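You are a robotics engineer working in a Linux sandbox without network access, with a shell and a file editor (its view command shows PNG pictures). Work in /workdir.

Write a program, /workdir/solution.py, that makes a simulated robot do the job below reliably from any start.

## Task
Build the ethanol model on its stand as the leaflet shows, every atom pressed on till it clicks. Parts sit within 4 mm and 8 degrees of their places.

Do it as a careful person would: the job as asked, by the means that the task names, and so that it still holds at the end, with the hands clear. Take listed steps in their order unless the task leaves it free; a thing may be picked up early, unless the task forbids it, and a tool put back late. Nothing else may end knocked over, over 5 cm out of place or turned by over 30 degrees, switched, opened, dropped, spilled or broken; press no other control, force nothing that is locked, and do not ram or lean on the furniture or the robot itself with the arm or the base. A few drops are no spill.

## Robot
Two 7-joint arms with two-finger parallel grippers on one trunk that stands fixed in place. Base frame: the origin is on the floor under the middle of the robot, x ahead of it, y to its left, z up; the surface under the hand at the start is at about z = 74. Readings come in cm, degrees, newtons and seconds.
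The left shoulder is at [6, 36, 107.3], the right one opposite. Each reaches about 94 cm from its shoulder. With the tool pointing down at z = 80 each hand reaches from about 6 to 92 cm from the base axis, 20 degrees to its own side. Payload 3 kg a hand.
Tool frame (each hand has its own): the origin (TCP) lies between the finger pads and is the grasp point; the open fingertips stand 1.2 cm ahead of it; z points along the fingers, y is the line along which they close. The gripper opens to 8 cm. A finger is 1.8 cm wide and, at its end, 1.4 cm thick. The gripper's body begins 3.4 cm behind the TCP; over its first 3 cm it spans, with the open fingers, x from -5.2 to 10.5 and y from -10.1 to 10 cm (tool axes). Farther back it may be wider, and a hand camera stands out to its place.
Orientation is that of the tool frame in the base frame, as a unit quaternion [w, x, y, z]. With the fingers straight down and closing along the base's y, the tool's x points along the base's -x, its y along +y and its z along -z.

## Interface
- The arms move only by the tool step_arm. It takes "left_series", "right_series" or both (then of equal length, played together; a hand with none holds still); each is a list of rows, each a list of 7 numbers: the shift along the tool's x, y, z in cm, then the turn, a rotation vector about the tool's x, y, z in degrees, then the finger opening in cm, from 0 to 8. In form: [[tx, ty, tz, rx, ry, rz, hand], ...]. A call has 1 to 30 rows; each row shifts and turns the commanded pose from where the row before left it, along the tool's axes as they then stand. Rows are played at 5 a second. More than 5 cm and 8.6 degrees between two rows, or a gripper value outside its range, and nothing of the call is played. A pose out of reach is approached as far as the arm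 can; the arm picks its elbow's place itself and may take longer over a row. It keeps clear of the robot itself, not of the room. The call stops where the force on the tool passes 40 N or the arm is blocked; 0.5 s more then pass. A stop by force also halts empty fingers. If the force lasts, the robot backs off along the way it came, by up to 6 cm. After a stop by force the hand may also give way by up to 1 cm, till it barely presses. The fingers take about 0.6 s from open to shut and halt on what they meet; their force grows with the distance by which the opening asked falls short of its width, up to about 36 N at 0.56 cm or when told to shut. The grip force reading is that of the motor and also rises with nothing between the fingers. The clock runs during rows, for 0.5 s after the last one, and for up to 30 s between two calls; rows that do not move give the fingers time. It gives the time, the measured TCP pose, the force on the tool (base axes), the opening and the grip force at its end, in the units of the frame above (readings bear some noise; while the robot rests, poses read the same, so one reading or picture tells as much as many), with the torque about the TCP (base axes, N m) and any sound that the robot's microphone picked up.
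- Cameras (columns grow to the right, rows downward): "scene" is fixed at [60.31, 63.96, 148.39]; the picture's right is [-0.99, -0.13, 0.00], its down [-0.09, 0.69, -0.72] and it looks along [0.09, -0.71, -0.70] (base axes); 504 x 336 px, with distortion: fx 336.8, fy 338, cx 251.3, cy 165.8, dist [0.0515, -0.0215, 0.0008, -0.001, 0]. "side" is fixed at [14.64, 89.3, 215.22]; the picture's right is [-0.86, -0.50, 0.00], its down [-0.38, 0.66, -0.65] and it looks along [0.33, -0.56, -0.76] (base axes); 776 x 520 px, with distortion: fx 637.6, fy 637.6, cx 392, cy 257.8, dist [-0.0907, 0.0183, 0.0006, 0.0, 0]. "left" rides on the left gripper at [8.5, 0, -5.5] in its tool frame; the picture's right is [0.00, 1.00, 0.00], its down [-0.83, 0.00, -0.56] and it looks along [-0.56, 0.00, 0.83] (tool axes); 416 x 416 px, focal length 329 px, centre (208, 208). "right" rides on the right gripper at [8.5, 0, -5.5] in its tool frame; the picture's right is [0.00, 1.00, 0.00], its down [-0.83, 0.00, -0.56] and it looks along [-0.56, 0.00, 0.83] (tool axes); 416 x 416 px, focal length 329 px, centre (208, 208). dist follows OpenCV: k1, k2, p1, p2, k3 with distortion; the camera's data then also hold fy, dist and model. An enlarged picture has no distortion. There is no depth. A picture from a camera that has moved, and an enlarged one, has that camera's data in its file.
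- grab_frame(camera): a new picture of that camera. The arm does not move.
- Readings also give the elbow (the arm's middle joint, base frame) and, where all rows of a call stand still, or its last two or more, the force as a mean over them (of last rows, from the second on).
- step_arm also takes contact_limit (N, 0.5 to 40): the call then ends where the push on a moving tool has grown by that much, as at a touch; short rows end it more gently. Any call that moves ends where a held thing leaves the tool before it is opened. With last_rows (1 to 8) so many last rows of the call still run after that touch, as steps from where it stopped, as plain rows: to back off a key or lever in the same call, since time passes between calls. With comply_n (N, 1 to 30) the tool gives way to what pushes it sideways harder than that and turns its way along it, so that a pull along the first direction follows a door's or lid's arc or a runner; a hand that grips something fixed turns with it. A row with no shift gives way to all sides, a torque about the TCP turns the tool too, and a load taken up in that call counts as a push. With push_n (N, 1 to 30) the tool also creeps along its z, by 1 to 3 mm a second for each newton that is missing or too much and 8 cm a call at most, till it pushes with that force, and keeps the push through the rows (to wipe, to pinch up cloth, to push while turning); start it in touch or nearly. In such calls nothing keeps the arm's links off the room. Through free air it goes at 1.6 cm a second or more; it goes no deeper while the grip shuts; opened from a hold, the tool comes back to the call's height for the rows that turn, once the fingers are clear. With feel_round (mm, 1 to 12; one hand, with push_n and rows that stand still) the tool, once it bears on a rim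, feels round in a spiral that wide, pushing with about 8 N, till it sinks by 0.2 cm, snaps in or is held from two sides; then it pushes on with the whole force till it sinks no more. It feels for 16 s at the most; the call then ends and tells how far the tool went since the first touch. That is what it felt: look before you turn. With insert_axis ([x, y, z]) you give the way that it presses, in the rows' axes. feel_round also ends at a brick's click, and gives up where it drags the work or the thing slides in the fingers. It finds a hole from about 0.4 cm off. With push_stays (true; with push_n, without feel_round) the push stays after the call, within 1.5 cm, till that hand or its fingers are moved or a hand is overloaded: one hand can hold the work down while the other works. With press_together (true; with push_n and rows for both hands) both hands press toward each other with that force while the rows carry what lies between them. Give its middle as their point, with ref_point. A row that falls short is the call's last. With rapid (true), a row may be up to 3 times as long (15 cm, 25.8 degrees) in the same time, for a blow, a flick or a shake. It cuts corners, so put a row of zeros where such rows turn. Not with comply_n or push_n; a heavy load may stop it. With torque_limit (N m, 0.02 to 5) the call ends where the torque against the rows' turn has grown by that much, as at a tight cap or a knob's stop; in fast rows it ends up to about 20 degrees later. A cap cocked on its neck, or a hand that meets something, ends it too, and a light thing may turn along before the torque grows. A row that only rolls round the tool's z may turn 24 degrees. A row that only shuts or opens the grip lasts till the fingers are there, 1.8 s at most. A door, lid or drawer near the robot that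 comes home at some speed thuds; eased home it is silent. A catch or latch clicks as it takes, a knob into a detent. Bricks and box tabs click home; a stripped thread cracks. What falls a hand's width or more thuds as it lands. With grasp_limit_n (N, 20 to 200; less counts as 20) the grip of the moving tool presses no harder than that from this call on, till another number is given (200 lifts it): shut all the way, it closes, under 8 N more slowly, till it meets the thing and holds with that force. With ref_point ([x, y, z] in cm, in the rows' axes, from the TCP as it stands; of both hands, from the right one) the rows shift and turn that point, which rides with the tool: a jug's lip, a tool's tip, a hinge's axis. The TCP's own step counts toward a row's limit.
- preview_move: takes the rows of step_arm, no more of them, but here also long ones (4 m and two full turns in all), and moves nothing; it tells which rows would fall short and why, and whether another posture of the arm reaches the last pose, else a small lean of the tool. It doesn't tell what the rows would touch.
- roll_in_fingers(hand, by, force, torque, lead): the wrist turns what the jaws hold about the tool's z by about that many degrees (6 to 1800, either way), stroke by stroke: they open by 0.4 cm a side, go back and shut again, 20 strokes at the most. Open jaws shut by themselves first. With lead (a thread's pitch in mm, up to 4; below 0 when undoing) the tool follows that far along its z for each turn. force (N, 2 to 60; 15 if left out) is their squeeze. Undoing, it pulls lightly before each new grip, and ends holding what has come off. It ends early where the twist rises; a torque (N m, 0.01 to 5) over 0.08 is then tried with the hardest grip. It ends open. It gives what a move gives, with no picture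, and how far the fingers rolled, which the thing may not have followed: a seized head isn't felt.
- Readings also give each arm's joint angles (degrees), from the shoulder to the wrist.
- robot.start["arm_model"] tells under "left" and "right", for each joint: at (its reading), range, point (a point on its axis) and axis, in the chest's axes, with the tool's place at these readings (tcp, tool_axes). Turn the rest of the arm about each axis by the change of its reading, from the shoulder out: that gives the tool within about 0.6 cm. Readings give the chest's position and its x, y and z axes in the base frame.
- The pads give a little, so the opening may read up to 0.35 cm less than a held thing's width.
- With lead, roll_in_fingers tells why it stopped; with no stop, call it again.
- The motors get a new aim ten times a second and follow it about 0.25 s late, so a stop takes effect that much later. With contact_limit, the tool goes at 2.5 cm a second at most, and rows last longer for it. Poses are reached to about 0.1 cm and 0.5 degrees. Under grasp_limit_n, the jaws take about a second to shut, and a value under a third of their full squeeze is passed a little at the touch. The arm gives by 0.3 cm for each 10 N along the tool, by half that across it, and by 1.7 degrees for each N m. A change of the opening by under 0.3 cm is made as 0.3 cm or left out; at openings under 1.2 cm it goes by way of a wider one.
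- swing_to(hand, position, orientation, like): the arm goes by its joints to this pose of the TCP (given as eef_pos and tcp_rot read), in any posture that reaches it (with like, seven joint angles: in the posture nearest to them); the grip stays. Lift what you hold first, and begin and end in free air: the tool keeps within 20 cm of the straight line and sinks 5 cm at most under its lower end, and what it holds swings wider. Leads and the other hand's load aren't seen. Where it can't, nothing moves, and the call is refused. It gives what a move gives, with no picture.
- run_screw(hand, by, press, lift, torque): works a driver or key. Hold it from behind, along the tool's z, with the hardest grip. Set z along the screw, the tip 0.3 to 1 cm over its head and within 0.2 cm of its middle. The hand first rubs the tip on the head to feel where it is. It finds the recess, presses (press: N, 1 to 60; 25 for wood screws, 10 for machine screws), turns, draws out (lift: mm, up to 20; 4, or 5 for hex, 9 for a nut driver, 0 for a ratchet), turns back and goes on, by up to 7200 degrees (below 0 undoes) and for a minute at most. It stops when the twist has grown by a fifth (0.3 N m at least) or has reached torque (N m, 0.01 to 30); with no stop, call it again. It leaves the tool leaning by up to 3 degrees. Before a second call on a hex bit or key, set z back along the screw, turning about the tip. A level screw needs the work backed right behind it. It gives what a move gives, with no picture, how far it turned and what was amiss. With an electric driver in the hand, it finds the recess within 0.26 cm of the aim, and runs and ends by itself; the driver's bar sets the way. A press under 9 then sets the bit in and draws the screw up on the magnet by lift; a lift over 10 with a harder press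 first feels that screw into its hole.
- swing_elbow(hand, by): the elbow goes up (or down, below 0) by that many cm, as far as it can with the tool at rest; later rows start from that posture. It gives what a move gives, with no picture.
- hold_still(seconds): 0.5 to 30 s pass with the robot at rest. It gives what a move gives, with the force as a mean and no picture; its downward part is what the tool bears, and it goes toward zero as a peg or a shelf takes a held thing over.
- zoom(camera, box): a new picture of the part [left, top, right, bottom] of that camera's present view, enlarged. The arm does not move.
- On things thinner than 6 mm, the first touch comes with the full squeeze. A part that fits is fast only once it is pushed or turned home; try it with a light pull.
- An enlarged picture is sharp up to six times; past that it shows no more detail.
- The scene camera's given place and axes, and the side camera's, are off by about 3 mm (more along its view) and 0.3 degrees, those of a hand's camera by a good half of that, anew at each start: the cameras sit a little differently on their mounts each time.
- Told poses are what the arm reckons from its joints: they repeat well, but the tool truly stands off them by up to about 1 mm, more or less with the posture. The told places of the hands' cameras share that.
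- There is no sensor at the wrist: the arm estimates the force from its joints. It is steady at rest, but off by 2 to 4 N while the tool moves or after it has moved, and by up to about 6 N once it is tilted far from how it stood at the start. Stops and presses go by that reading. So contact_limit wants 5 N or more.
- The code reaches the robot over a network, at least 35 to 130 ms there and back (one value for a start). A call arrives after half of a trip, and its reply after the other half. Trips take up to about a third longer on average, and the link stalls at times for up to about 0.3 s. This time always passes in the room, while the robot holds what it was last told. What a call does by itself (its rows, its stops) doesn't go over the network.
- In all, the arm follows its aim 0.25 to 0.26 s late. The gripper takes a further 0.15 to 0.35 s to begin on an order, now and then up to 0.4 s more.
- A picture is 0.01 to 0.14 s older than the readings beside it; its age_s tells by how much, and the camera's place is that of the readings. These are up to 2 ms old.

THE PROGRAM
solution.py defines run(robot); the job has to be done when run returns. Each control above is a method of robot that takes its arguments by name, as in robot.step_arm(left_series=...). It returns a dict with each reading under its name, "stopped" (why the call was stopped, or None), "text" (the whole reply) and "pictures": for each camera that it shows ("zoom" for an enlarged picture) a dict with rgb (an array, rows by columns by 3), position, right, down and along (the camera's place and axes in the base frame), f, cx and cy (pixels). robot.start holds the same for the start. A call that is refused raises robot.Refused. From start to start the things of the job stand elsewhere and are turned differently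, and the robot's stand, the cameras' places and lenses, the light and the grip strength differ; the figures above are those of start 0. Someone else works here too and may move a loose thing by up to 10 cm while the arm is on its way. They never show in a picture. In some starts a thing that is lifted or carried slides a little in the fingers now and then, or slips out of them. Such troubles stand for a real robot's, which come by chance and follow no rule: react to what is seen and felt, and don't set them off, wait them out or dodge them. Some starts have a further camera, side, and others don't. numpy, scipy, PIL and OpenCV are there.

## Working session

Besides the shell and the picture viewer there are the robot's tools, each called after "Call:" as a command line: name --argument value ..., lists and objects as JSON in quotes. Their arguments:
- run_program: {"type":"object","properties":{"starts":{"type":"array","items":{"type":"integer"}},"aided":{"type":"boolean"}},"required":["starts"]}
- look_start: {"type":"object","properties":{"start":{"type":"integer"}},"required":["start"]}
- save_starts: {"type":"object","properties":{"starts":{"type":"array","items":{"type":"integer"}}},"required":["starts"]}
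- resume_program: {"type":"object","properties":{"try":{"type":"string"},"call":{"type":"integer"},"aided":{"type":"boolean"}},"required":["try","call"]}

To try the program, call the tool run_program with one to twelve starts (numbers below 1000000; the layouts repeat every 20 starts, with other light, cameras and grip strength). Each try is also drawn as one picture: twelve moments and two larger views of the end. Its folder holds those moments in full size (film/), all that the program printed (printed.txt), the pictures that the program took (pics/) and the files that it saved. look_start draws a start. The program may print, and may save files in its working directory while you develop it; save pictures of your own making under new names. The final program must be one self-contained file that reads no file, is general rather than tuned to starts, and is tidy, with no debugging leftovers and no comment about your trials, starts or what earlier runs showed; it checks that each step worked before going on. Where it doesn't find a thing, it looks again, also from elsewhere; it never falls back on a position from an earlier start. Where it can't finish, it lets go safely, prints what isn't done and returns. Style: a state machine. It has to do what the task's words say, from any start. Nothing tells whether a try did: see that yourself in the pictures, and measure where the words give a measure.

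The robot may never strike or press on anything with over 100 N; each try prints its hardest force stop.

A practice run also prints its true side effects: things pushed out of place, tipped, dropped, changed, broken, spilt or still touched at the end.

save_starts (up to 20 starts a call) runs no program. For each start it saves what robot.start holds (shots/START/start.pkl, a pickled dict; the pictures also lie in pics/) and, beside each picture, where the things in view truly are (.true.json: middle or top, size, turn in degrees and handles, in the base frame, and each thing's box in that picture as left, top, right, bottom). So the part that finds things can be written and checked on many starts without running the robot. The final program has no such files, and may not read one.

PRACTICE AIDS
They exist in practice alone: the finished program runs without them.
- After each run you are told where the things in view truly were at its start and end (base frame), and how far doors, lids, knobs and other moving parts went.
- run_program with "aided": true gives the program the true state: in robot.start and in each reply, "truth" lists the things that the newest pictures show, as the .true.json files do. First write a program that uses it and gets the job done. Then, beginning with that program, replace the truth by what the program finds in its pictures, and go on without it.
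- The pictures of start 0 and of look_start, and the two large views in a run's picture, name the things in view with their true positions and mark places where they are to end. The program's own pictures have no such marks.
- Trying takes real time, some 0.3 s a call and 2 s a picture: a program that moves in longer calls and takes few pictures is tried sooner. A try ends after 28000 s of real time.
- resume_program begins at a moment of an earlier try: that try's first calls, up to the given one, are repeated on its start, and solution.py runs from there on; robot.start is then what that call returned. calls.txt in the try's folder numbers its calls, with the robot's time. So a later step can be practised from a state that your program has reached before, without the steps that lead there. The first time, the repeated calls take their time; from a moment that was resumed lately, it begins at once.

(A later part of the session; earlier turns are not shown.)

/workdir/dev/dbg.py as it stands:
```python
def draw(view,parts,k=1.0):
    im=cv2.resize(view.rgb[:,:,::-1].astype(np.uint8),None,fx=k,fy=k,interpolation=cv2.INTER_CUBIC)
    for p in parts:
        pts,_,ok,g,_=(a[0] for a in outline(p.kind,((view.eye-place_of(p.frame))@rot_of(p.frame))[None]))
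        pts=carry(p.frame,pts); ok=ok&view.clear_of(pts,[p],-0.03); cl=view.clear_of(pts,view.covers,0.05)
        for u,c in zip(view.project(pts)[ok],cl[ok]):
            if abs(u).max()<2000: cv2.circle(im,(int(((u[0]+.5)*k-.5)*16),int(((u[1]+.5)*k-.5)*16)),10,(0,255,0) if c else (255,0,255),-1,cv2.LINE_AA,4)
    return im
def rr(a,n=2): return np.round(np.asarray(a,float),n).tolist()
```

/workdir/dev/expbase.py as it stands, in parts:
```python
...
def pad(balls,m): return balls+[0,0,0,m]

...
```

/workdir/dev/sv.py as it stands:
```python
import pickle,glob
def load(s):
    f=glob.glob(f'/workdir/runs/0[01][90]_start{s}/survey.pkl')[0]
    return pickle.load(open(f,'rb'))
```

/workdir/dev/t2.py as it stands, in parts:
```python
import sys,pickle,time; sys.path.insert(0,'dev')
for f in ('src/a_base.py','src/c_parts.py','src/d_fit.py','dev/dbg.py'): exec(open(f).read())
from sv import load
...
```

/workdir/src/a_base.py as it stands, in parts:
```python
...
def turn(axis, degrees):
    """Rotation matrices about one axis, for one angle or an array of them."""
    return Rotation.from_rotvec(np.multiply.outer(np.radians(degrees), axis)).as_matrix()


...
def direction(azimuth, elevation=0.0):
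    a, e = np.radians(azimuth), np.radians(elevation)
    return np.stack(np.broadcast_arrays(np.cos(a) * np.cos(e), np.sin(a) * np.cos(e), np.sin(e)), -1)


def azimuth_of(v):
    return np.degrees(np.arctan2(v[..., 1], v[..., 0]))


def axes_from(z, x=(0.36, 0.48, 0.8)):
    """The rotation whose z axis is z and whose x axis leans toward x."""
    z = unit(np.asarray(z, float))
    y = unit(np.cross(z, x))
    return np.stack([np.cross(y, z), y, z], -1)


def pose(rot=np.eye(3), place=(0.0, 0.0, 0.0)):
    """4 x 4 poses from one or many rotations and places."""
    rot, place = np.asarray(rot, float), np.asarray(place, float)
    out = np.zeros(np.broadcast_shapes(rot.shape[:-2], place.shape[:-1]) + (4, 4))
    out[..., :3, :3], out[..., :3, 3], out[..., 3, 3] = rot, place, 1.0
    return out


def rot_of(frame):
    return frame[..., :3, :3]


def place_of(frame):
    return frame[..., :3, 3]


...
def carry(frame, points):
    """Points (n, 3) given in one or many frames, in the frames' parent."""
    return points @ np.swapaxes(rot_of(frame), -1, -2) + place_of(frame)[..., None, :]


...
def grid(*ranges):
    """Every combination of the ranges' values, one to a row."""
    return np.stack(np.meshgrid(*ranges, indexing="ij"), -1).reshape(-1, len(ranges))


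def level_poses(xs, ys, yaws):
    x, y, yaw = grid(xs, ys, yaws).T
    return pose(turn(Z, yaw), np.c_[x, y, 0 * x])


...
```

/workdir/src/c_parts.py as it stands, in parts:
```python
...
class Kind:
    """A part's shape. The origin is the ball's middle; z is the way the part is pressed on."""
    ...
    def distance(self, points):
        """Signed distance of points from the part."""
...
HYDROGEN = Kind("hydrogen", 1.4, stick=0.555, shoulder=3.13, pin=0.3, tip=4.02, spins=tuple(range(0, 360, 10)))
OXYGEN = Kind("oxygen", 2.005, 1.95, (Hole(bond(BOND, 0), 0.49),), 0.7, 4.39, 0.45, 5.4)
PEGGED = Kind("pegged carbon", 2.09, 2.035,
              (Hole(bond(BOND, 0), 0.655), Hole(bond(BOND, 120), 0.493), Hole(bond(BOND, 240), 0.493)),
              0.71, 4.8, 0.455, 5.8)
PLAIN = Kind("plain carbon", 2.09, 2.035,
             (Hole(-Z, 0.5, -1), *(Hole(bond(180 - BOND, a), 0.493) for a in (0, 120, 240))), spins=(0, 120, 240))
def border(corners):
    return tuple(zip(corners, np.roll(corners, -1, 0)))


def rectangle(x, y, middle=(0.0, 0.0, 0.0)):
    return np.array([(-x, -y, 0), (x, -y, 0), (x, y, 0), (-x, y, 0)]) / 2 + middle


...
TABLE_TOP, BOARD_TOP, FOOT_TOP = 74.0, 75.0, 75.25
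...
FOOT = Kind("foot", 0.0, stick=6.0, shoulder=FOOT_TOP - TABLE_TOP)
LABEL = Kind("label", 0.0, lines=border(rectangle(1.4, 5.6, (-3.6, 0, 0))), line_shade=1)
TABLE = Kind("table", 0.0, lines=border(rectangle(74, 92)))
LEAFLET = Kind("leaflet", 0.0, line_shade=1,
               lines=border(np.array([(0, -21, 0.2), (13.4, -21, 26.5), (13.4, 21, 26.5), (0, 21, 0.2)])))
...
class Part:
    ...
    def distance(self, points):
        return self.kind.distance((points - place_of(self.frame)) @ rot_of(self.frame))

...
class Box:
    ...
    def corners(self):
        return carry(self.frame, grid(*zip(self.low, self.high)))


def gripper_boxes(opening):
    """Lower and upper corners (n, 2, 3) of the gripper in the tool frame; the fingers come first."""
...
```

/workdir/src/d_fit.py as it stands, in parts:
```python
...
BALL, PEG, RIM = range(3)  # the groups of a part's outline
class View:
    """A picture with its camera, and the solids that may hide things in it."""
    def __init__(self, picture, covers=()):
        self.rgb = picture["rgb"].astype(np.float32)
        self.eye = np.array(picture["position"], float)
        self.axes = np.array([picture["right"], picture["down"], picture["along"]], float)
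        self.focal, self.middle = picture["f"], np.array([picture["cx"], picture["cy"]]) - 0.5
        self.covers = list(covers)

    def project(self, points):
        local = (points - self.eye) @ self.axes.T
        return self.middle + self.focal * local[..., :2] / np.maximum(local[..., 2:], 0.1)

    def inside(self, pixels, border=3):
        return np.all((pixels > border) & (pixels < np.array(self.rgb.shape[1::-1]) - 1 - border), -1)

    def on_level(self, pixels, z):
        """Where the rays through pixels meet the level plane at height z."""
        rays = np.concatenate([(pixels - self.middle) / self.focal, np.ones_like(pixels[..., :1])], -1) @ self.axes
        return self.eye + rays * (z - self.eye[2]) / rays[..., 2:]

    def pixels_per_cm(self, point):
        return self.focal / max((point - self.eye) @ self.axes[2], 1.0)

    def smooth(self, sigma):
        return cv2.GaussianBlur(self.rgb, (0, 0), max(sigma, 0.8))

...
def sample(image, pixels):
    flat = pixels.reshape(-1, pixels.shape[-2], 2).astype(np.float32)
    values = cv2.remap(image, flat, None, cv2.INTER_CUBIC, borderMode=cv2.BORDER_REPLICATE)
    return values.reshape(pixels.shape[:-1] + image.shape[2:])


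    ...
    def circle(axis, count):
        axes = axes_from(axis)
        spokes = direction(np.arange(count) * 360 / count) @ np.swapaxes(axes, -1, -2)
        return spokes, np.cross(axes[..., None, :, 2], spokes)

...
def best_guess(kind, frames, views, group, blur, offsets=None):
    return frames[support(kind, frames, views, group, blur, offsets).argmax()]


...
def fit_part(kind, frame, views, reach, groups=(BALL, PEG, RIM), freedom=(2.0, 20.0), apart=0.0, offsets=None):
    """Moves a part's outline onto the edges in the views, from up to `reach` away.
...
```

View /workdir/dev/t.png

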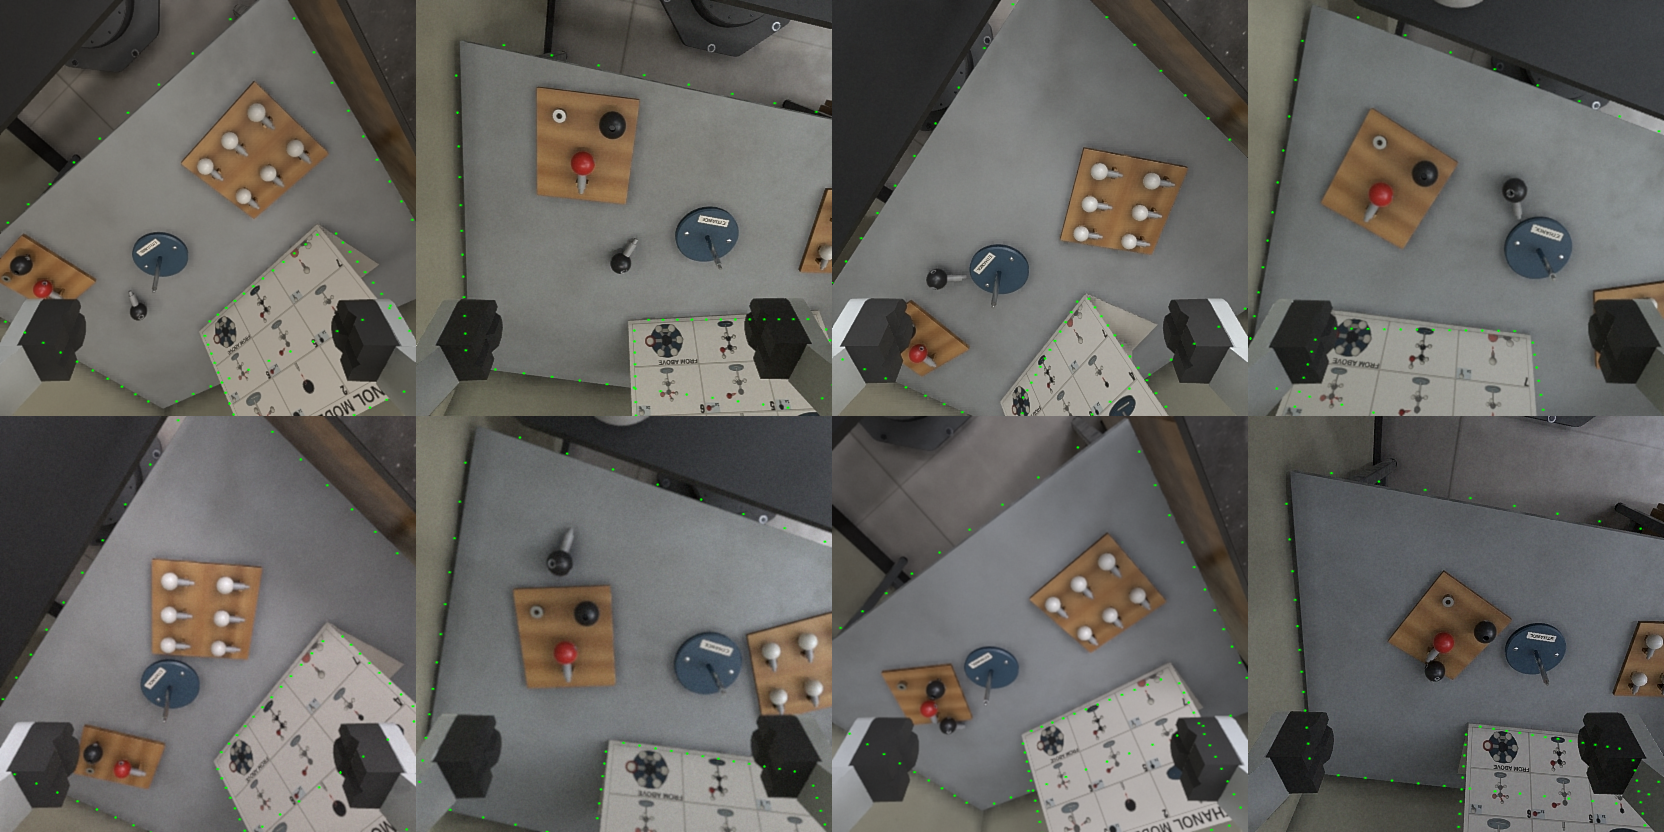

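```bash
cd /workdir; python3 - <<'EOF'
p='src/d_fit.py'; s=open(p).read()
s=s.replace('''        self.covers = list(covers)
''','''        self.covers = list(covers)
        self.usable = np.pad(np.ones(np.subtract(self.rgb.shape[:2], 8), np.uint8), 4)
''')
s=s.replace('''    def inside(self, pixels, border=3):
        return np.all((pixels > border) & (pixels < np.array(self.rgb.shape[1::-1]) - 1 - border), -1)
''','''    def inside(self, pixels):
        spots = np.clip(np.rint(pixels), 0, np.array(self.usable.shape[::-1]) - 1).astype(int)
        return self.usable[spots[..., 1], spots[..., 0]] > 0

    def blank(self, points):
        """Leaves out the part of the picture that the points span."""
        spots = np.clip(self.project(points), -5000, 5000).astype(np.int32)
        cv2.fillConvexPoly(self.usable, cv2.convexHull(spots), 0)
''')
a=s.index('    def on_level'); b=s.index('    def pixels_per_cm')
s=s[:a]+s[b:]
open(p,'w').write(s)
p='src/c_parts.py'; s=open(p).read()
s=s.replace('rectangle(74, 92)','rectangle(72, 90)')
open(p,'w').write(s)
EOF
cat > src/g_survey.py <<'EOF'


# ---------------------------------------------------------------- finding things in overview pictures

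CELL = 0.25  # of the maps onto which pictures are laid


class Map:
    """A picture laid onto a level plane round a place, its colours as multiples of the table top's."""

    def __init__(self, view, middle, z):
        steps = np.arange(-48, 48, CELL)
        self.points = (grid(steps, steps, [0.0]) + (middle[0], middle[1], z)).reshape(len(steps), -1, 3)
        pixels = view.project(self.points)
        self.seen = view.inside(pixels)
        colours = np.maximum(sample(view.smooth(0.8), pixels), 1.0)
        near = self.seen & (np.abs(self.points - middle)[..., :2].max(-1) < 24)
        red, green, blue = np.moveaxis(colours / np.median(colours[near] if near.any() else colours[0], 0), -1, 0)
        self.blue = self.seen & (blue > 1.3 * red)
        self.red = self.seen & (red > 2.2 * green)
        self.wood = self.seen & (red > 1.6 * blue) & (green > 1.15 * blue) & (green > 0.4) & ~self.red
        self.black = self.seen & (np.maximum(red, np.maximum(green, blue)) < 0.6) & ~self.blue & (red < 1.5 * blue)
        self.white = self.seen & (np.minimum(red, np.minimum(green, blue)) > 1.1)

    def share(self, mask, radius):
        """How much of the disc round each cell the mask fills."""
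        size = 2 * round(radius / CELL) + 1
        disc = cv2.getStructuringElement(cv2.MORPH_ELLIPSE, (size, size)).astype(np.float32)
        return cv2.filter2D(mask.astype(np.float32), -1, disc / disc.sum())

    def spots(self, mask, radius, least=0.5):
        """The places and scores of round patches of about this radius."""
        score = self.share(mask, 0.8 * radius) - np.maximum(self.share(mask, 2 * radius) - 0.3, 0)
        score = cv2.GaussianBlur(score, (0, 0), 0.2 * radius / CELL)
        peaks = (score > least) & (score == cv2.dilate(score, np.ones((7, 7))))
        return list(zip(self.points[peaks], score[peaks]))


def steps_to(reach, step):
    return np.arange(-round(reach / step), round(reach / step) + 1) * step


def levelled(frame, z):
    return pose(turn(Z, azimuth_of(frame[:3, 0])), (frame[0, 3], frame[1, 3], z))


def find_stand(views):
    """The stand's pose, from its blue foot and the label on it, or None."""
    maps = [Map(view, np.array([55.0, -10.0, 0.0]), FOOT_TOP) for view in views]
    spots = [spot for each in maps for spot in each.spots(each.blue, FOOT.stick)]
    for place, _ in sorted(spots, key=lambda spot: -spot[1]):
        guesses = pose(place=place) @ level_poses(steps_to(1.5, 0.3), steps_to(1.5, 0.3), np.arange(0, 360, 6))
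        fit = fit_part(LABEL, best_guess(LABEL, guesses, views, RIM, 0.2), views, 0.4, freedom=(0.5, 2.0), apart=0.2)
        if fit.share(RIM) > 0.6:
            return levelled(fit.frame, FOOT_TOP)
    return None


def find_table(views, stand):
    guesses = levelled(stand, TABLE_TOP) @ level_poses(12 + steps_to(8, 0.7), steps_to(8, 0.7), steps_to(6, 1))
    return best_guess(TABLE, guesses, views, RIM, 0.5)


def find_leaflet(views, table):
    """The pose of the leaflet's lower edge, or None."""
    guesses = table @ level_poses(6 + steps_to(21, 1.5), steps_to(30, 1.5), steps_to(42, 3))
    frame = best_guess(LEAFLET, guesses, views, RIM, 0.7)
    frame = best_guess(LEAFLET, frame @ level_poses(steps_to(3, 0.5), steps_to(3, 0.5), steps_to(9, 1)), views, RIM, 0.25)
    fit = fit_part(LEAFLET, frame, views, 0.6, freedom=(1.0, 1.0), apart=0.3)
    return levelled(fit.frame, TABLE_TOP) if fit.share(RIM) > 0.45 else None


def on_table(points, table):
    return np.all(np.abs((points - place_of(table)) @ rot_of(table))[..., :2] < np.max(TABLE.lines, (0, 1))[:2] - 0.5, -1)


def find_boards(views, table):
    maps = [Map(view, place_of(table), BOARD_TOP) for view in views]
    points = maps[0].points
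    wood = np.any([each.wood for each in maps], 0) & on_table(points, table)
    wood = cv2.morphologyEx(wood.astype(np.uint8), cv2.MORPH_OPEN, np.ones((5, 5), np.uint8))
    count, labels = cv2.connectedComponents(wood)
    boards = []
    for patch in (points[labels == label] for label in range(1, count)):
        if len(patch) * CELL ** 2 > 30:
            middle, size, yaw = cv2.minAreaRect(patch[:, :2].astype(np.float32))
            half = np.r_[np.array(size) / 2 + 0.2, 0]
            boards.append(Box(pose(turn(Z, yaw), (*middle, BOARD_TOP)), -half - 2 * Z, half))
    return boards


def aim_peg(kind, fit, views, step, blur):
    """The fitted ball turned so that its peg lies where the pictures show one."""
    pegs = direction(*grid(np.arange(0, 360, step), np.arange(-24, 37, 2 * step)).T)
    return best_guess(kind, pose(axes_from(pegs), place_of(fit.frame)), views, PEG, blur, fit.offsets)


def find_atoms(views, table):
    """The atoms that lie about, roughly placed. Their holes are not looked for."""
    atoms = []
    for colour, kind, z in (("red", OXYGEN, 76.8), ("black", PEGGED, 77.0), ("white", HYDROGEN, 76.3)):
        maps = [Map(view, place_of(table), z) for view in views]
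        spots = [spot for each in maps for spot in each.spots(getattr(each, colour), kind.radius, 0.4)]
        for place, _ in sorted(spots, key=lambda spot: -spot[1]):
            if not on_table(place, table) or any(atom.distance(place) < 0.6 for atom in atoms):
                continue
            near = [view for view in views if view.inside(view.project(place))]
            fit = fit_part(kind, pose(place=place), near, 1.2, (BALL,), freedom=(0.7, 1.0), apart=0.2)
            if fit.share(BALL) < 0.55 or any(atom.distance(place_of(fit.frame)) < 0.6 for atom in atoms):
                continue
            pegged = fit_part(kind, aim_peg(kind, fit, near, 4, 0.15), near, 0.3, (BALL, PEG), (0.5, 10.0), 0.2, fit.offsets)
            if kind is PEGGED and pegged.share(PEG) < 0.6:
                atoms.append(Part(PLAIN, pose(axes_from(-Z), place_of(fit.frame))))
            else:
                atoms.append(Part(kind, pegged.frame))
            atoms[-1].dbg=(fit.share(BALL),pegged.share(PEG))
    return atoms
EOF
cat > dev/t_sv.py <<'EOF'
import sys,pickle,time; sys.path.insert(0,'dev')
for f in ('src/a_base.py','src/c_parts.py','src/d_fit.py','src/g_survey.py','dev/dbg.py'): exec(open(f).read())
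from sv import load
def ov(p):
    v=View(p[0])
    for lo,hi in gripper_boxes(8)[:4]: v.blank(Box(p[1],lo-.2,hi+.2).corners())
    return v
NM={'plain carbon atom':PLAIN,'pegged carbon atom':PEGGED,'oxygen atom':OXYGEN,'hydrogen atom':HYDROGEN}
ims=[]
for s in map(int,sys.argv[1:]):
    pics,S,truth=load(s); views=[ov(p) for p in pics[2:]]
    t0=time.time()
    st=find_stand(views); tb=find_table(views,st); lf=find_leaflet(views,tb)
    if lf is not None:
        for v in views: v.blank(carry(lf,np.r_[np.array(LEAFLET.lines)[:,0],[(19.3,21,0),(19.3,-21,0)]]))
    bs=find_boards(views,tb); at=find_atoms(views,tb)
    print(s,'table',rr(tb[:2,3]-st[:2,3],1),'leaf',None if lf is None else (rr(carry(lf,np.array([[9.65,0,0]]))[0,:2],1),rr(azimuth_of(lf[:3,0])-90,1)),[rr(2*b.high[:2],1) for b in bs],rr(time.time()-t0,1),''.join(a.kind.name[1] for a in at))
    tr=[t for t in truth if t['name'] in NM]
    for a in at:
        k=a.kind; c=place_of(a.frame)+(a.frame[:3,2]*(k.tip-k.radius)/2 if k.stick else 0)
        d=[np.linalg.norm(c-t['centre']) if NM[t['name']] is k else 99 for t in tr]
        if min(d,default=99)>.8 or k in(PLAIN,PEGGED): print('    ',k.name,rr(place_of(a.frame),1),rr(min(d,default=99),1),rr(a.dbg))
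EOF
python3 dev/t_sv.py $(seq 0 19)
```

```text
0 table [11.3, 0.7] leaf ([106.4, -9.9], -91.8) [[19.1, 18.9], [16.8, 19.4]] 3.2 xlleeyyyyyyyyyyy
     oxygen [78.9, -36.3, 75.8] 1.8 [0.94, 0.91]
     plain carbon [80.8, -15.8, 77.2] 14.1 [0.71, 0.57]
     plain carbon [108.3, -32.5, 76.6] 34.0 [0.68, 0.46]
     pegged carbon [75.4, -28.6, 77.0] 15.3 [0.82, 0.65]
     pegged carbon [117.8, -51.0, 77.1] 49.1 [0.83, 0.86]
     hydrogen [66.6, 19.2, 75.6] 1.1 [1.0, 0.97]
     hydrogen [69.3, 24.8, 75.5] 1.2 [1.0, 0.85]
     hydrogen [72.1, 30.5, 75.4] 1.4 [0.99, 0.89]
     hydrogen [80.5, 26.5, 75.5] 1.5 [0.92, 0.77]
     hydrogen [69.0, -7.5, 76.5] 24.4 [0.64, 0.68]
     hydrogen [70.0, -5.5, 77.2] 22.5 [0.66, 0.71]
     hydrogen [53.6, 5.9, 76.1] 17.7 [0.55, 0.56]
     hydrogen [56.4, 4.1, 75.9] 18.2 [0.57, 0.6]
     hydrogen [83.7, -12.4, 76.4] 29.7 [0.61, 0.64]
1 table [11.3, 0.7] leaf ([77.8, -26.0], -85.5) [[19.0, 17.3], [18.5, 18.8]] 2.7 xeelleyyyyyyyy
     pegged carbon [34.3, -58.3, 74.8] 1.6 [1.0, 0.81]
     pegged carbon [41.8, -45.8, 76.2] 15.9 [1.0, 0.78]
     plain carbon [34.7, -61.5, 76.9] 17.4 [0.6, 0.33]
     plain carbon [80.4, -50.4, 77.1] 39.4 [0.65, 0.49]
     pegged carbon [79.9, -59.2, 77.0] 43.8 [0.62, 0.78]
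     hydrogen [46.1, 9.8, 75.4] 1.1 [0.99, 0.97]
     hydrogen [54.5, 5.8, 75.4] 1.2 [1.0, 0.9]
     hydrogen [57.3, 11.4, 75.3] 1.3 [0.97, 0.87]
     hydrogen [48.8, 15.5, 75.4] 1.1 [1.0, 0.91]
     hydrogen [60.1, 17.1, 75.2] 1.4 [0.96, 0.8]
     hydrogen [51.7, 21.1, 75.1] 1.5 [0.91, 0.85]
     hydrogen [43.1, 5.7, 76.0] 5.0 [0.6, 0.72]
     hydrogen [44.6, -16.5, 75.6] 25.3 [0.58, 0.5]
2 table [11.3, 0.7] leaf ([83.2, 4.5], -74.6) [[18.7, 17.1], [18.7, 19.3]] 2.7 xeleyyyyyyy
     oxygen [44.1, -33.4, 75.1] 2.0 [1.0, 0.82]
     pegged carbon [61.7, -23.4, 77.4] 1.4 [0.63, 0.67]
     plain carbon [36.1, -29.6, 77.6] 0.5 [1.0, 0.51]
     pegged carbon [99.5, -49.6, 77.5] 45.8 [0.8, 0.98]
     hydrogen [43.7, 13.3, 75.4] 1.2 [1.0, 0.77]
     hydrogen [42.7, 19.5, 75.1] 1.5 [1.0, 0.88]
     hydrogen [52.1, 21.1, 75.0] 1.8 [0.91, 0.85]
     hydrogen [41.6, 25.7, 75.3] 1.3 [1.0, 0.8]
     hydrogen [50.9, 27.3, 75.3] 1.4 [1.0, 0.86]
     hydrogen [36.7, -38.5, 76.6] 51.7 [0.66, 0.58]
3 table [11.3, -0.0] leaf ([70.9, -7.3], -97.9) [[19.0, 18.5], [19.0, 16.8]] 2.9 xeeyyyyyyy
     pegged carbon [41.5, -16.7, 76.9] 1.4 [0.59, 0.7]
     pegged carbon [38.3, -35.9, 76.2] 22.9 [1.0, 0.67]
     hydrogen [44.5, 11.8, 75.3] 1.3 [0.99, 0.98]
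     hydrogen [47.2, 17.5, 75.7] 0.9 [1.0, 0.88]
     hydrogen [50.1, 23.1, 75.5] 1.1 [1.0, 0.86]
     hydrogen [41.8, 27.3, 75.6] 1.0 [1.0, 0.85]
     hydrogen [39.6, -7.0, 75.9] 20.5 [0.63, 0.8]
4 table [11.3, 0.7] leaf ([88.7, -2.3], -97.4) [[18.9, 18.9], [18.9, 17.2]] 3.0 xeeelyyyyyyy
     pegged carbon [100.9, -39.8, 77.7] 51.8 [0.68, 0.67]
     pegged carbon [49.7, -46.6, 75.2] 1.4 [0.96, 0.85]
     pegged carbon [53.8, -27.8, 76.8] 18.5 [1.0, 0.8]
     plain carbon [89.6, -25.0, 76.9] 36.5 [0.71, 0.44]
     hydrogen [56.8, 10.0, 76.3] 2.5 [0.95, 0.42]
     hydrogen [46.5, 20.8, 75.5] 1.0 [1.0, 0.89]
     hydrogen [56.0, 16.1, 76.4] 2.4 [0.89, 0.54]
     hydrogen [55.8, 22.1, 75.5] 1.1 [1.0, 0.89]
     hydrogen [50.1, -7.1, 76.8] 17.0 [0.59, 0.81]
5 table [11.3, -0.7] leaf ([71.3, 2.1], -81.3) [[18.8, 18.7], [18.8, 16.8]] 3.9 xeeyyyyyyyyyy
     pegged carbon [34.3, -37.5, 74.9] 1.6 [0.97, 0.7]
     pegged carbon [40.4, -31.0, 77.2] 11.3 [0.83, 0.61]
     hydrogen [40.7, -6.4, 75.8] 9.2 [0.56, 0.74]
     hydrogen [51.8, -33.1, 77.2] 35.7 [0.66, 0.66]
     hydrogen [20.5, 13.2, 75.9] 12.0 [0.58, 0.3]
     hydrogen [33.7, -2.6, 76.1] 6.1 [0.57, 0.71]
6 table [11.3, -2.8] leaf ([81.2, -15.0], -81.9) [[18.7, 17.6], [18.9, 19.6]] 3.4 xeleeeyyyyyyyy
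     pegged carbon [96.2, -51.2, 77.8] 44.4 [0.67, 0.66]
     plain carbon [57.8, -22.0, 77.4] 22.8 [0.61, 0.58]
     pegged carbon [95.1, -39.7, 77.2] 37.5 [0.56, 0.81]
     pegged carbon [38.9, -34.4, 76.0] 24.8 [1.0, 0.71]
     pegged carbon [95.5, -47.3, 77.3] 41.6 [0.66, 0.84]
     hydrogen [49.8, 9.6, 75.6] 0.9 [1.0, 0.95]
     hydrogen [48.5, 15.7, 75.6] 0.9 [0.99, 0.77]
     hydrogen [57.9, 17.6, 75.2] 1.5 [1.0, 0.98]
     hydrogen [47.2, 21.9, 75.5] 1.0 [1.0, 0.77]
     hydrogen [42.5, 7.2, 76.1] 7.5 [0.58, 0.67]
     hydrogen [45.5, -12.2, 76.5] 24.1 [0.56, 0.75]
     hydrogen [56.7, 23.8, 75.1] 1.6 [0.98, 0.85]
7 table [11.3, -0.1] leaf ([81.7, -2.4], -101.9) [[18.8, 18.8], [16.9, 18.8]] 4.2 xleeeleyyyyyyy
     plain carbon [47.5, -19.9, 77.6] 17.4 [0.59, 0.56]
     pegged carbon [53.6, -36.2, 77.1] 12.5 [0.75, 0.66]
     pegged carbon [95.3, -55.3, 77.2] 55.6 [0.87, 0.8]
     pegged carbon [96.5, -50.3, 77.6] 54.5 [0.67, 0.81]
     plain carbon [91.0, -55.6, 76.9] 42.7 [0.59, 0.52]
     pegged carbon [94.9, -35.3, 77.3] 47.2 [0.61, 0.8]
     hydrogen [54.1, 14.8, 75.4] 1.5 [1.0, 0.83]
     hydrogen [45.7, 10.4, 75.3] 1.5 [0.99, 0.71]
     hydrogen [57.1, 9.1, 75.3] 1.8 [0.92, 0.79]
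     hydrogen [60.1, 3.5, 75.3] 1.9 [0.89, 0.95]
     hydrogen [45.7, -10.6, 76.7] 14.0 [0.69, 0.7]
8 table [10.6, 0.7] leaf ([75.7, -10.2], -93.2) [[17.4, 19.2], [18.6, 18.7]] 3.4 xllyyyyyyyy
     oxygen [40.2, -41.2, 76.4] 0.9 [0.98, 0.83]
     plain carbon [34.2, -35.3, 77.6] 0.5 [0.94, 0.55]
     plain carbon [55.6, -32.7, 76.1] 21.8 [0.94, 0.53]
     hydrogen [45.1, 3.0, 75.3] 1.4 [0.94, 0.82]
     hydrogen [41.6, 8.4, 75.5] 1.1 [0.96, 0.78]
     hydrogen [46.2, 18.8, 75.1] 1.4 [0.93, 0.76]
     hydrogen [40.4, -16.9, 76.5] 23.0 [0.57, 0.8]
     hydrogen [57.3, -29.9, 76.8] 36.4 [0.64, 0.67]
9 table [11.3, 0.7] leaf ([83.0, -11.5], -99.3) [[19.2, 19.1], [17.1, 19.1]] 3.1 xeleyyyyyyyy
     pegged carbon [51.6, -24.1, 77.5] 3.2 [0.77, 0.76]
     plain carbon [53.4, -36.1, 76.7] 1.5 [0.72, 0.56]
     pegged carbon [95.0, -54.6, 77.4] 51.6 [0.58, 0.85]
     hydrogen [47.7, 13.9, 75.5] 1.1 [1.0, 0.7]
     hydrogen [58.9, 11.4, 75.2] 1.5 [0.9, 0.95]
     hydrogen [56.8, 17.3, 75.1] 1.7 [0.89, 0.8]
     hydrogen [45.4, 19.7, 75.4] 1.3 [1.0, 0.74]
     hydrogen [54.2, 23.2, 75.3] 1.3 [0.99, 0.88]
     hydrogen [44.6, -11.8, 75.5] 22.8 [0.69, 0.7]
     hydrogen [52.9, -20.9, 76.9] 31.3 [0.62, 0.77]
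10 table [4.3, -0.0] leaf ([83.3, -13.2], -96.5) [[18.8, 18.6], [16.9, 19.0]] 3.3 xlllyyyyyyyyy
     plain carbon [41.5, -19.2, 77.2] 17.4 [0.59, 0.56]
     plain carbon [53.8, -31.4, 77.4] 0.7 [0.91, 0.58]
     plain carbon [86.4, -37.3, 77.1] 33.4 [0.69, 0.56]
     hydrogen [46.8, 15.3, 75.4] 1.4 [1.0, 0.9]
     hydrogen [31.6, 11.1, 75.3] 1.2 [0.94, 0.92]
     hydrogen [35.5, 16.1, 75.2] 1.6 [0.99, 0.95]
     hydrogen [39.4, 21.1, 75.5] 1.1 [1.0, 0.89]
     hydrogen [45.7, -5.9, 76.3] 13.6 [0.56, 0.62]
     hydrogen [18.6, -6.2, 75.5] 22.6 [0.59, 0.56]
     hydrogen [22.7, -5.3, 76.7] 17.4 [0.62, 0.55]
11 table [11.3, 1.4] leaf ([88.8, 1.2], -94.1) [[17.0, 18.8], [18.8, 19.4]] 3.5 xlleeeyyyyyyyyy
     oxygen [57.2, -38.8, 75.3] 2.0 [0.93, 0.9]
     plain carbon [91.0, -22.3, 77.0] 40.6 [0.69, 0.35]
     plain carbon [46.9, -13.4, 76.8] 19.0 [0.65, 0.58]
     pegged carbon [52.6, -32.0, 75.8] 19.3 [1.0, 0.73]
     pegged carbon [99.6, -41.6, 76.8] 59.2 [0.55, 0.87]
     pegged carbon [99.6, -21.8, 76.8] 53.1 [0.61, 0.89]
     hydrogen [63.8, 13.7, 75.5] 1.3 [0.97, 0.96]
     hydrogen [63.7, 20.0, 75.4] 1.3 [0.92, 0.92]
     hydrogen [54.0, 26.2, 75.7] 0.9 [1.0, 0.83]
     hydrogen [63.6, 26.3, 75.5] 1.2 [1.0, 0.82]
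     hydrogen [50.2, -7.3, 76.7] 22.8 [0.65, 0.71]
     hydrogen [39.1, 14.2, 76.2] 14.9 [0.58, 0.42]
     hydrogen [29.9, 12.0, 76.5] 25.9 [0.63, 0.62]
12 table [11.3, -2.8] leaf ([83.1, -1.5], -92.2) [[19.6, 18.6], [17.4, 19.1]] 5.3 xllyyyyyyy
     oxygen [59.8, -31.1, 76.0] 1.2 [0.86, 0.78]
     plain carbon [36.3, -22.4, 77.1] 16.9 [0.62, 0.57]
     plain carbon [53.5, -25.6, 77.1] 1.1 [0.92, 0.48]
     hydrogen [45.6, 17.8, 75.3] 1.4 [0.99, 0.98]
     hydrogen [55.1, 16.8, 75.2] 1.8 [0.95, 0.95]
     hydrogen [55.8, 23.1, 75.1] 1.9 [0.99, 0.89]
     hydrogen [46.3, 24.1, 75.2] 1.5 [0.99, 0.95]
     hydrogen [45.3, -5.6, 76.3] 24.7 [0.58, 0.86]
     hydrogen [56.3, 29.5, 75.3] 1.7 [1.0, 0.83]
     hydrogen [46.8, 30.4, 75.3] 1.4 [1.0, 0.92]
13 table [11.3, 0.7] leaf ([77.4, -27.1], -92.6) [[18.4, 18.7], [18.7, 17.6]] 2.8 xlllyyyyyyy
     plain carbon [33.5, -27.0, 75.8] 16.4 [0.91, 0.58]
     plain carbon [40.4, -43.4, 76.8] 2.0 [0.79, 0.43]
     plain carbon [80.8, -53.7, 77.2] 42.3 [0.62, 0.5]
     hydrogen [39.1, 5.1, 75.1] 1.5 [0.99, 1.0]
     hydrogen [48.0, 2.3, 75.3] 1.4 [0.99, 0.97]
     hydrogen [41.1, 11.1, 75.2] 1.4 [0.96, 0.86]
     hydrogen [50.0, 8.3, 75.2] 1.4 [0.99, 0.98]
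     hydrogen [52.1, 14.2, 74.9] 1.8 [0.97, 0.98]
     hydrogen [43.1, 17.1, 74.9] 1.7 [1.0, 0.91]
     hydrogen [40.4, -17.2, 76.7] 22.7 [0.59, 0.83]
14 table [11.3, -0.0] leaf ([75.2, -12.7], -92.4) [[16.7, 18.8], [18.4, 18.7]] 2.8 xlleyyyyyyy
     oxygen [38.4, -32.4, 76.6] 1.4 [0.7, 0.58]
     plain carbon [33.6, -26.4, 76.8] 2.0 [0.66, 0.45]
     plain carbon [24.4, -40.6, 75.2] 18.3 [1.0, 0.59]
     pegged carbon [87.5, -59.7, 77.0] 66.1 [0.79, 0.93]
     hydrogen [49.5, 3.5, 75.4] 1.5 [1.0, 0.9]
     hydrogen [41.7, 8.7, 75.3] 1.4 [1.0, 1.0]
     hydrogen [53.1, 8.7, 75.2] 1.6 [1.0, 0.95]
     hydrogen [45.2, 13.9, 75.2] 1.4 [1.0, 0.91]
     hydrogen [56.5, 14.0, 75.3] 1.5 [0.88, 0.8]
     hydrogen [48.6, 19.2, 75.4] 1.5 [1.0, 0.83]
     hydrogen [40.2, -16.7, 75.8] 23.6 [0.58, 0.8]
15 table [11.3, -0.0] leaf ([75.0, -20.5], -80.2) [[16.8, 18.7], [19.0, 18.8]] 3.3 xelyyyyyyy
     oxygen [43.0, -36.8, 75.0] 2.0 [0.98, 0.82]
     pegged carbon [34.8, -16.1, 76.0] 0.3 [0.96, 0.61]
     plain carbon [36.8, -30.9, 76.4] 1.6 [1.0, 0.49]
     hydrogen [50.5, 9.3, 75.5] 1.0 [1.0, 0.85]
     hydrogen [59.0, 13.7, 75.4] 1.3 [0.95, 0.88]
     hydrogen [44.6, 20.5, 75.6] 0.9 [1.0, 0.84]
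     hydrogen [56.0, 19.3, 75.4] 1.2 [1.0, 0.71]
     hydrogen [52.8, 24.9, 75.6] 0.9 [1.0, 0.79]
     hydrogen [40.6, -6.0, 76.2] 20.8 [0.56, 0.76]
16 table [10.6, -2.8] leaf ([75.2, -19.8], -82.5) [[17.2, 18.8], [18.9, 19.2]] 4.4 xeeyyyyyyyyyyyyyy
     pegged carbon [32.6, -23.4, 77.2] 24.7 [0.67, 0.63]
     pegged carbon [56.8, -24.3, 75.8] 0.6 [1.0, 0.65]
     hydrogen [35.8, 8.4, 75.5] 1.3 [0.92, 0.91]
     hydrogen [32.1, 13.4, 75.3] 0.9 [0.95, 0.67]
     hydrogen [47.1, 9.0, 75.6] 1.0 [1.0, 0.82]
     hydrogen [39.5, 19.0, 75.6] 0.9 [0.97, 0.65]
     hydrogen [45.4, -12.1, 76.8] 18.5 [0.6, 0.84]
     hydrogen [25.5, -16.1, 76.3] 26.8 [0.56, 0.65]
     hydrogen [31.7, -30.6, 77.2] 35.3 [0.61, 0.76]
     hydrogen [59.2, 6.9, 75.6] 13.1 [0.57, 0.44]
     hydrogen [52.2, 5.9, 76.3] 5.0 [0.56, 0.62]
     hydrogen [36.3, -3.5, 76.2] 7.8 [0.56, 0.53]
     hydrogen [56.6, 4.1, 76.4] 11.7 [0.63, 0.48]
     hydrogen [50.5, -4.3, 76.3] 13.5 [0.56, 0.59]
17 table [11.3, 0.7] leaf ([97.3, -3.0], -93.2) [[18.8, 19.2], [18.8, 17.2]] 3.5 xeeeeyyyyyyy
     oxygen [72.8, -35.7, 76.0] 1.5 [0.97, 0.77]
     pegged carbon [99.8, -26.3, 76.4] 31.5 [0.72, 0.62]
     pegged carbon [65.3, -34.4, 76.1] 4.3 [1.0, 0.76]
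     pegged carbon [109.6, -49.2, 77.0] 41.8 [0.68, 1.0]
     pegged carbon [68.8, -30.4, 77.2] 0.8 [0.98, 0.66]
     hydrogen [75.0, 14.3, 75.4] 1.4 [0.98, 0.94]
     hydrogen [73.5, 8.2, 75.5] 1.6 [0.9, 0.47]
     hydrogen [59.7, -7.1, 77.0] 13.1 [0.58, 0.73]
18 table [10.7, 0.6] leaf ([89.9, -17.2], -85.3) [[18.7, 17.2], [18.9, 19.1]] 2.8 xllyyyyyyyy
     oxygen [65.1, -42.2, 75.6] 1.7 [0.92, 0.81]
     plain carbon [58.6, -26.6, 76.1] 13.6 [0.87, 0.46]
     plain carbon [57.2, -40.0, 76.3] 1.9 [1.0, 0.52]
     hydrogen [68.2, 13.7, 75.1] 1.7 [0.94, 0.83]
     hydrogen [57.1, 16.4, 75.1] 1.5 [0.99, 0.79]
     hydrogen [65.9, 19.7, 75.2] 1.4 [1.0, 0.86]
     hydrogen [65.2, -12.1, 77.2] 19.0 [0.57, 0.8]
     hydrogen [44.9, 7.6, 76.1] 15.6 [0.57, 0.66]
19 table [11.3, 0.6] leaf ([96.2, 4.1], -88.2) [[16.8, 19.2], [18.9, 19.2]] 3.4 xleyyyyyyy
     plain carbon [70.6, -27.2, 76.9] 13.6 [0.93, 0.55]
     pegged carbon [60.4, -20.6, 77.0] 12.6 [0.83, 0.6]
     hydrogen [56.7, 19.0, 75.5] 1.3 [1.0, 0.89]
     hydrogen [66.1, 20.4, 75.4] 1.4 [0.99, 1.0]
     hydrogen [65.3, 26.7, 75.2] 1.5 [0.93, 0.89]
     hydrogen [59.6, -8.2, 76.5] 20.5 [0.63, 0.63]
```

```bash
cd /workdir
python3 - <<'EOF'
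p='src/c_parts.py'; s=open(p).read()
s=s.replace('TABLE = Kind("table", 0.0, lines=border(rectangle(72, 90)))\n','')
open(p,'w').write(s)
p='src/g_survey.py'; s=open(p).read()
a=s.index('        colours = np.maximum('); b=s.index('        self.blue =')
s=s[:a]+'''        colours = np.maximum(sample(view.smooth(0.8), pixels), 1.0)
        near = self.seen & (np.abs(self.points - middle)[..., :2].max(-1) < 24)
        colours /= np.median(colours[near] if near.any() else colours[0], 0)
        bare = self.seen & (colours.max(-1) < 1.12 * colours.min(-1)) & (np.abs(np.log(colours[..., 1])) < 0.4)
        weight = np.where(bare, 1.0, 0.001).astype(np.float32)[..., None]
        local = cv2.GaussianBlur(np.dstack([np.where(bare[..., None], colours, 1) * weight, weight]), (0, 0), 4 / CELL)
        red, green, blue = np.moveaxis(colours * local[..., 3:] / local[..., :3], -1, 0)
'''+s[b:]
a=s.index('def find_table'); b=s.index('def find_leaflet')
s=s[:a]+s[b:]
s=s.replace('def find_leaflet(views, table):','def find_leaflet(views, stand):').replace('guesses = table @ level_poses(6 + steps_to(21, 1.5)','guesses = levelled(stand, TABLE_TOP) @ level_poses(17 + steps_to(21, 1.5)')
a=s.index('def on_table'); b=s.index('def find_boards')
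s=s[:a]+'''def on_table(points, stand, margin=0.5):
    return Box(stand, *TABLE).distance(points * (1, 1, 0) + 60 * Z) < -margin


'''+s[b:]
s=s.replace('def find_boards(views, table):','def find_boards(views, stand):').replace('place_of(table), BOARD_TOP','place_of(stand), BOARD_TOP').replace('on_table(points, table)','on_table(points, stand)')
a=s.index('def aim_peg')
s=s[:a]+'''def find_spots(views, stand):
    """Round patches that may be atoms, the likeliest first: their kind and place."""
    found = []
    label = carry(stand, np.mean(LABEL.lines, (0, 1))[None])[0]
    for colour, kind, z in (("red", OXYGEN, 77.0), ("black", PEGGED, 77.0), ("white", HYDROGEN, 76.4)):
        maps = [Map(view, place_of(stand), z) for view in views]
        spots = [spot for each in maps for spot in each.spots(getattr(each, colour), kind.radius)]
        for place, score in sorted(spots, key=lambda spot: -spot[1]):
            if on_table(place, stand) and not (kind is HYDROGEN and np.linalg.norm(place - label) < 3.5):
                found.append((kind, place, score))
    return found
'''
s=s.replace('CELL = 0.25  # of the maps onto which pictures are laid\n','CELL = 0.25  # of the maps onto which pictures are laid\nTABLE = np.array([(-24.8, -45, -99), (47.2, 45, TABLE_TOP - FOOT_TOP)])  # its corners, seen from the stand\n')
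open(p,'w').write(s)
EOF
cat > dev/t_sv.py <<'EOF'
import sys,pickle,time; sys.path.insert(0,'dev')
for f in ('src/a_base.py','src/c_parts.py','src/d_fit.py','src/g_survey.py','dev/dbg.py'): exec(open(f).read())
from sv import load
def ov(p):
    v=View(p[0])
    for lo,hi in gripper_boxes(8)[:4]: v.blank(Box(p[1],lo-.2,hi+.2).corners())
    return v
NM={'plain carbon atom':PEGGED,'pegged carbon atom':PEGGED,'oxygen atom':OXYGEN,'hydrogen atom':HYDROGEN}
for s in map(int,sys.argv[1:]):
    pics,S,truth=load(s); views=[ov(p) for p in pics[2:]]
    t0=time.time()
    st=find_stand(views); lf=find_leaflet(views,st)
    if lf is not None:
        for v in views: v.blank(carry(lf,np.r_[np.array(LEAFLET.lines)[:,0],[(19.3,21,0),(19.3,-21,0)]]))
    bs=find_boards(views,st); sp=find_spots(views,st)
    tr=[t for t in truth if t['name'] in NM]
    D=np.array([[np.linalg.norm((p-t['centre'])[:2]) if NM[t['name']] is k else 99 for t in tr] for k,p,_ in sp]); sc=np.array([c for *_,c in sp])
    best=[(sc*(D[:,j]<3.3)).max() for j in range(len(tr))]
    print(s,len(bs),len(tr),len(sp),'worst',tr[np.argmin(best)]['name'][:6],rr(min(best)),'false',[(k.name[0],rr(p[:2]-st[:2,3],0),rr(c)) for (k,p,c),d in zip(sp,D.min(1)) if d>3.3][:4],rr(time.time()-t0,1))
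EOF
python3 dev/t_sv.py $(seq 0 19)
```

```text
0 2 9 15 worst plain  0.75 false [('p', [46.0, -32.0], 0.61), ('p', [46.0, -28.0], 0.59), ('h', [-24.0, 22.0], 0.83), ('h', [10.0, -4.0], 0.56)] 1.6
1 2 9 10 worst pegged 0.75 false [] 1.6
2 2 9 16 worst plain  0.8 false [('p', [46.0, -14.0], 0.54), ('p', [46.0, -30.0], 0.54), ('h', [-24.0, 27.0], 0.8), ('h', [-24.0, 23.0], 0.8)] 1.6
3 2 9 12 worst plain  0.8 false [('h', [5.0, -26.0], 0.5)] 1.5
4 2 9 14 worst pegged 0.75 false [('h', [10.0, -24.0], 0.53)] 1.5
5 2 9 14 worst plain  0.75 false [('h', [8.0, -25.0], 0.66)] 1.5
6 2 9 12 worst plain  0.78 false [('p', [9.0, -6.0], 0.79), ('h', [1.0, -22.0], 0.58)] 1.5
7 2 9 15 worst plain  0.78 false [('p', [-2.0, -8.0], 0.82), ('p', [48.0, -34.0], 0.51)] 1.5
8 2 9 15 worst pegged 0.8 false [('p', [46.0, -39.0], 0.52), ('h', [14.0, -12.0], 0.62)] 1.5
9 2 9 16 worst plain  0.77 false [('p', [46.0, -42.0], 0.57), ('p', [46.0, -36.0], 0.53), ('p', [46.0, -28.0], 0.5), ('h', [4.0, -8.0], 0.52)] 1.5
10 2 9 15 worst plain  0.77 false [('p', [46.0, -32.0], 0.62)] 1.6
11 2 9 12 worst plain  0.74 false [('p', [46.0, -14.0], 0.71)] 1.6
12 2 9 13 worst plain  0.75 false [('p', [46.0, -17.0], 0.68)] 1.6
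13 2 9 12 worst plain  0.8 false [] 1.7
14 2 9 11 worst pegged 0.71 false [] 1.7
15 2 9 12 worst plain  0.78 false [('h', [2.0, -31.0], 0.54), ('h', [-6.0, -6.0], 0.51)] 1.7
16 2 9 16 worst pegged 0.75 false [('p', [6.0, -9.0], 0.75), ('h', [-24.0, -15.0], 0.81), ('h', [12.0, -15.0], 0.69), ('h', [-18.0, -18.0], 0.63)] 1.7
17 2 9 18 worst pegged 0.64 false [('p', [46.0, -23.0], 0.57), ('h', [-24.0, 21.0], 0.78), ('h', [-24.0, 22.0], 0.77), ('h', [12.0, -28.0], 0.6)] 1.7
18 2 9 12 worst plain  0.78 false [] 1.7
19 2 9 16 worst plain  0.72 false [('p', [45.0, -10.0], 0.72), ('p', [45.0, -15.0], 0.68)] 1.7
```

```bash
cd /workdir; cat > dev/t2.py <<'EOF'
import sys,pickle,time; sys.path.insert(0,'dev')
for f in ('src/a_base.py','src/c_parts.py','src/d_fit.py','dev/dbg.py'): exec(open(f).read())
from sv import load
ims=[]
def line(v,im,a,b,c,k):
    for p in (v.project(np.linspace(a,b,25))+.5)*k: cv2.circle(im,(int(p[0]),int(p[1])),2,c,-1)
for s,kk in ((1,0),(13,0),(3,0),(0,2),(2,1),(17,1)):
    pics,S,truth=load(s); v=View(pics[kk][0]); S=np.array([round((S[0]-4)/5)*5+4,round((S[1]-2)/5)*5+2,0.])
    k=1.4; im=cv2.resize(np.clip(pics[kk][0]['rgb'][...,::-1]*1.3,0,255).astype(np.uint8),None,fx=k,fy=k)
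    line(v,im,S+[-25,45,74],S+[47,45,74],(0,255,0),k); line(v,im,S+[-25,-45,74],S+[47,-45,74],(0,255,0),k); line(v,im,S+[-25,-45,74],S+[-25,45,74],(0,255,0),k)
    line(v,im,S+[-25,47,90],S+[47,47,90],(0,0,255),k); line(v,im,S+[-25,50,90],S+[47,50,90],(255,0,0),k)
    line(v,im,S+[-50,-47,0],S+[0,-47,0],(0,0,255),k); line(v,im,S+[-50,-52,0],S+[0,-52,0],(255,0,0),k)
    ims.append(im)
cv2.imwrite('dev/t.png',np.vstack([np.hstack(ims[:3]),np.hstack(ims[3:])]))
EOF
python3 dev/t2.py
```

```text
(no output)
```

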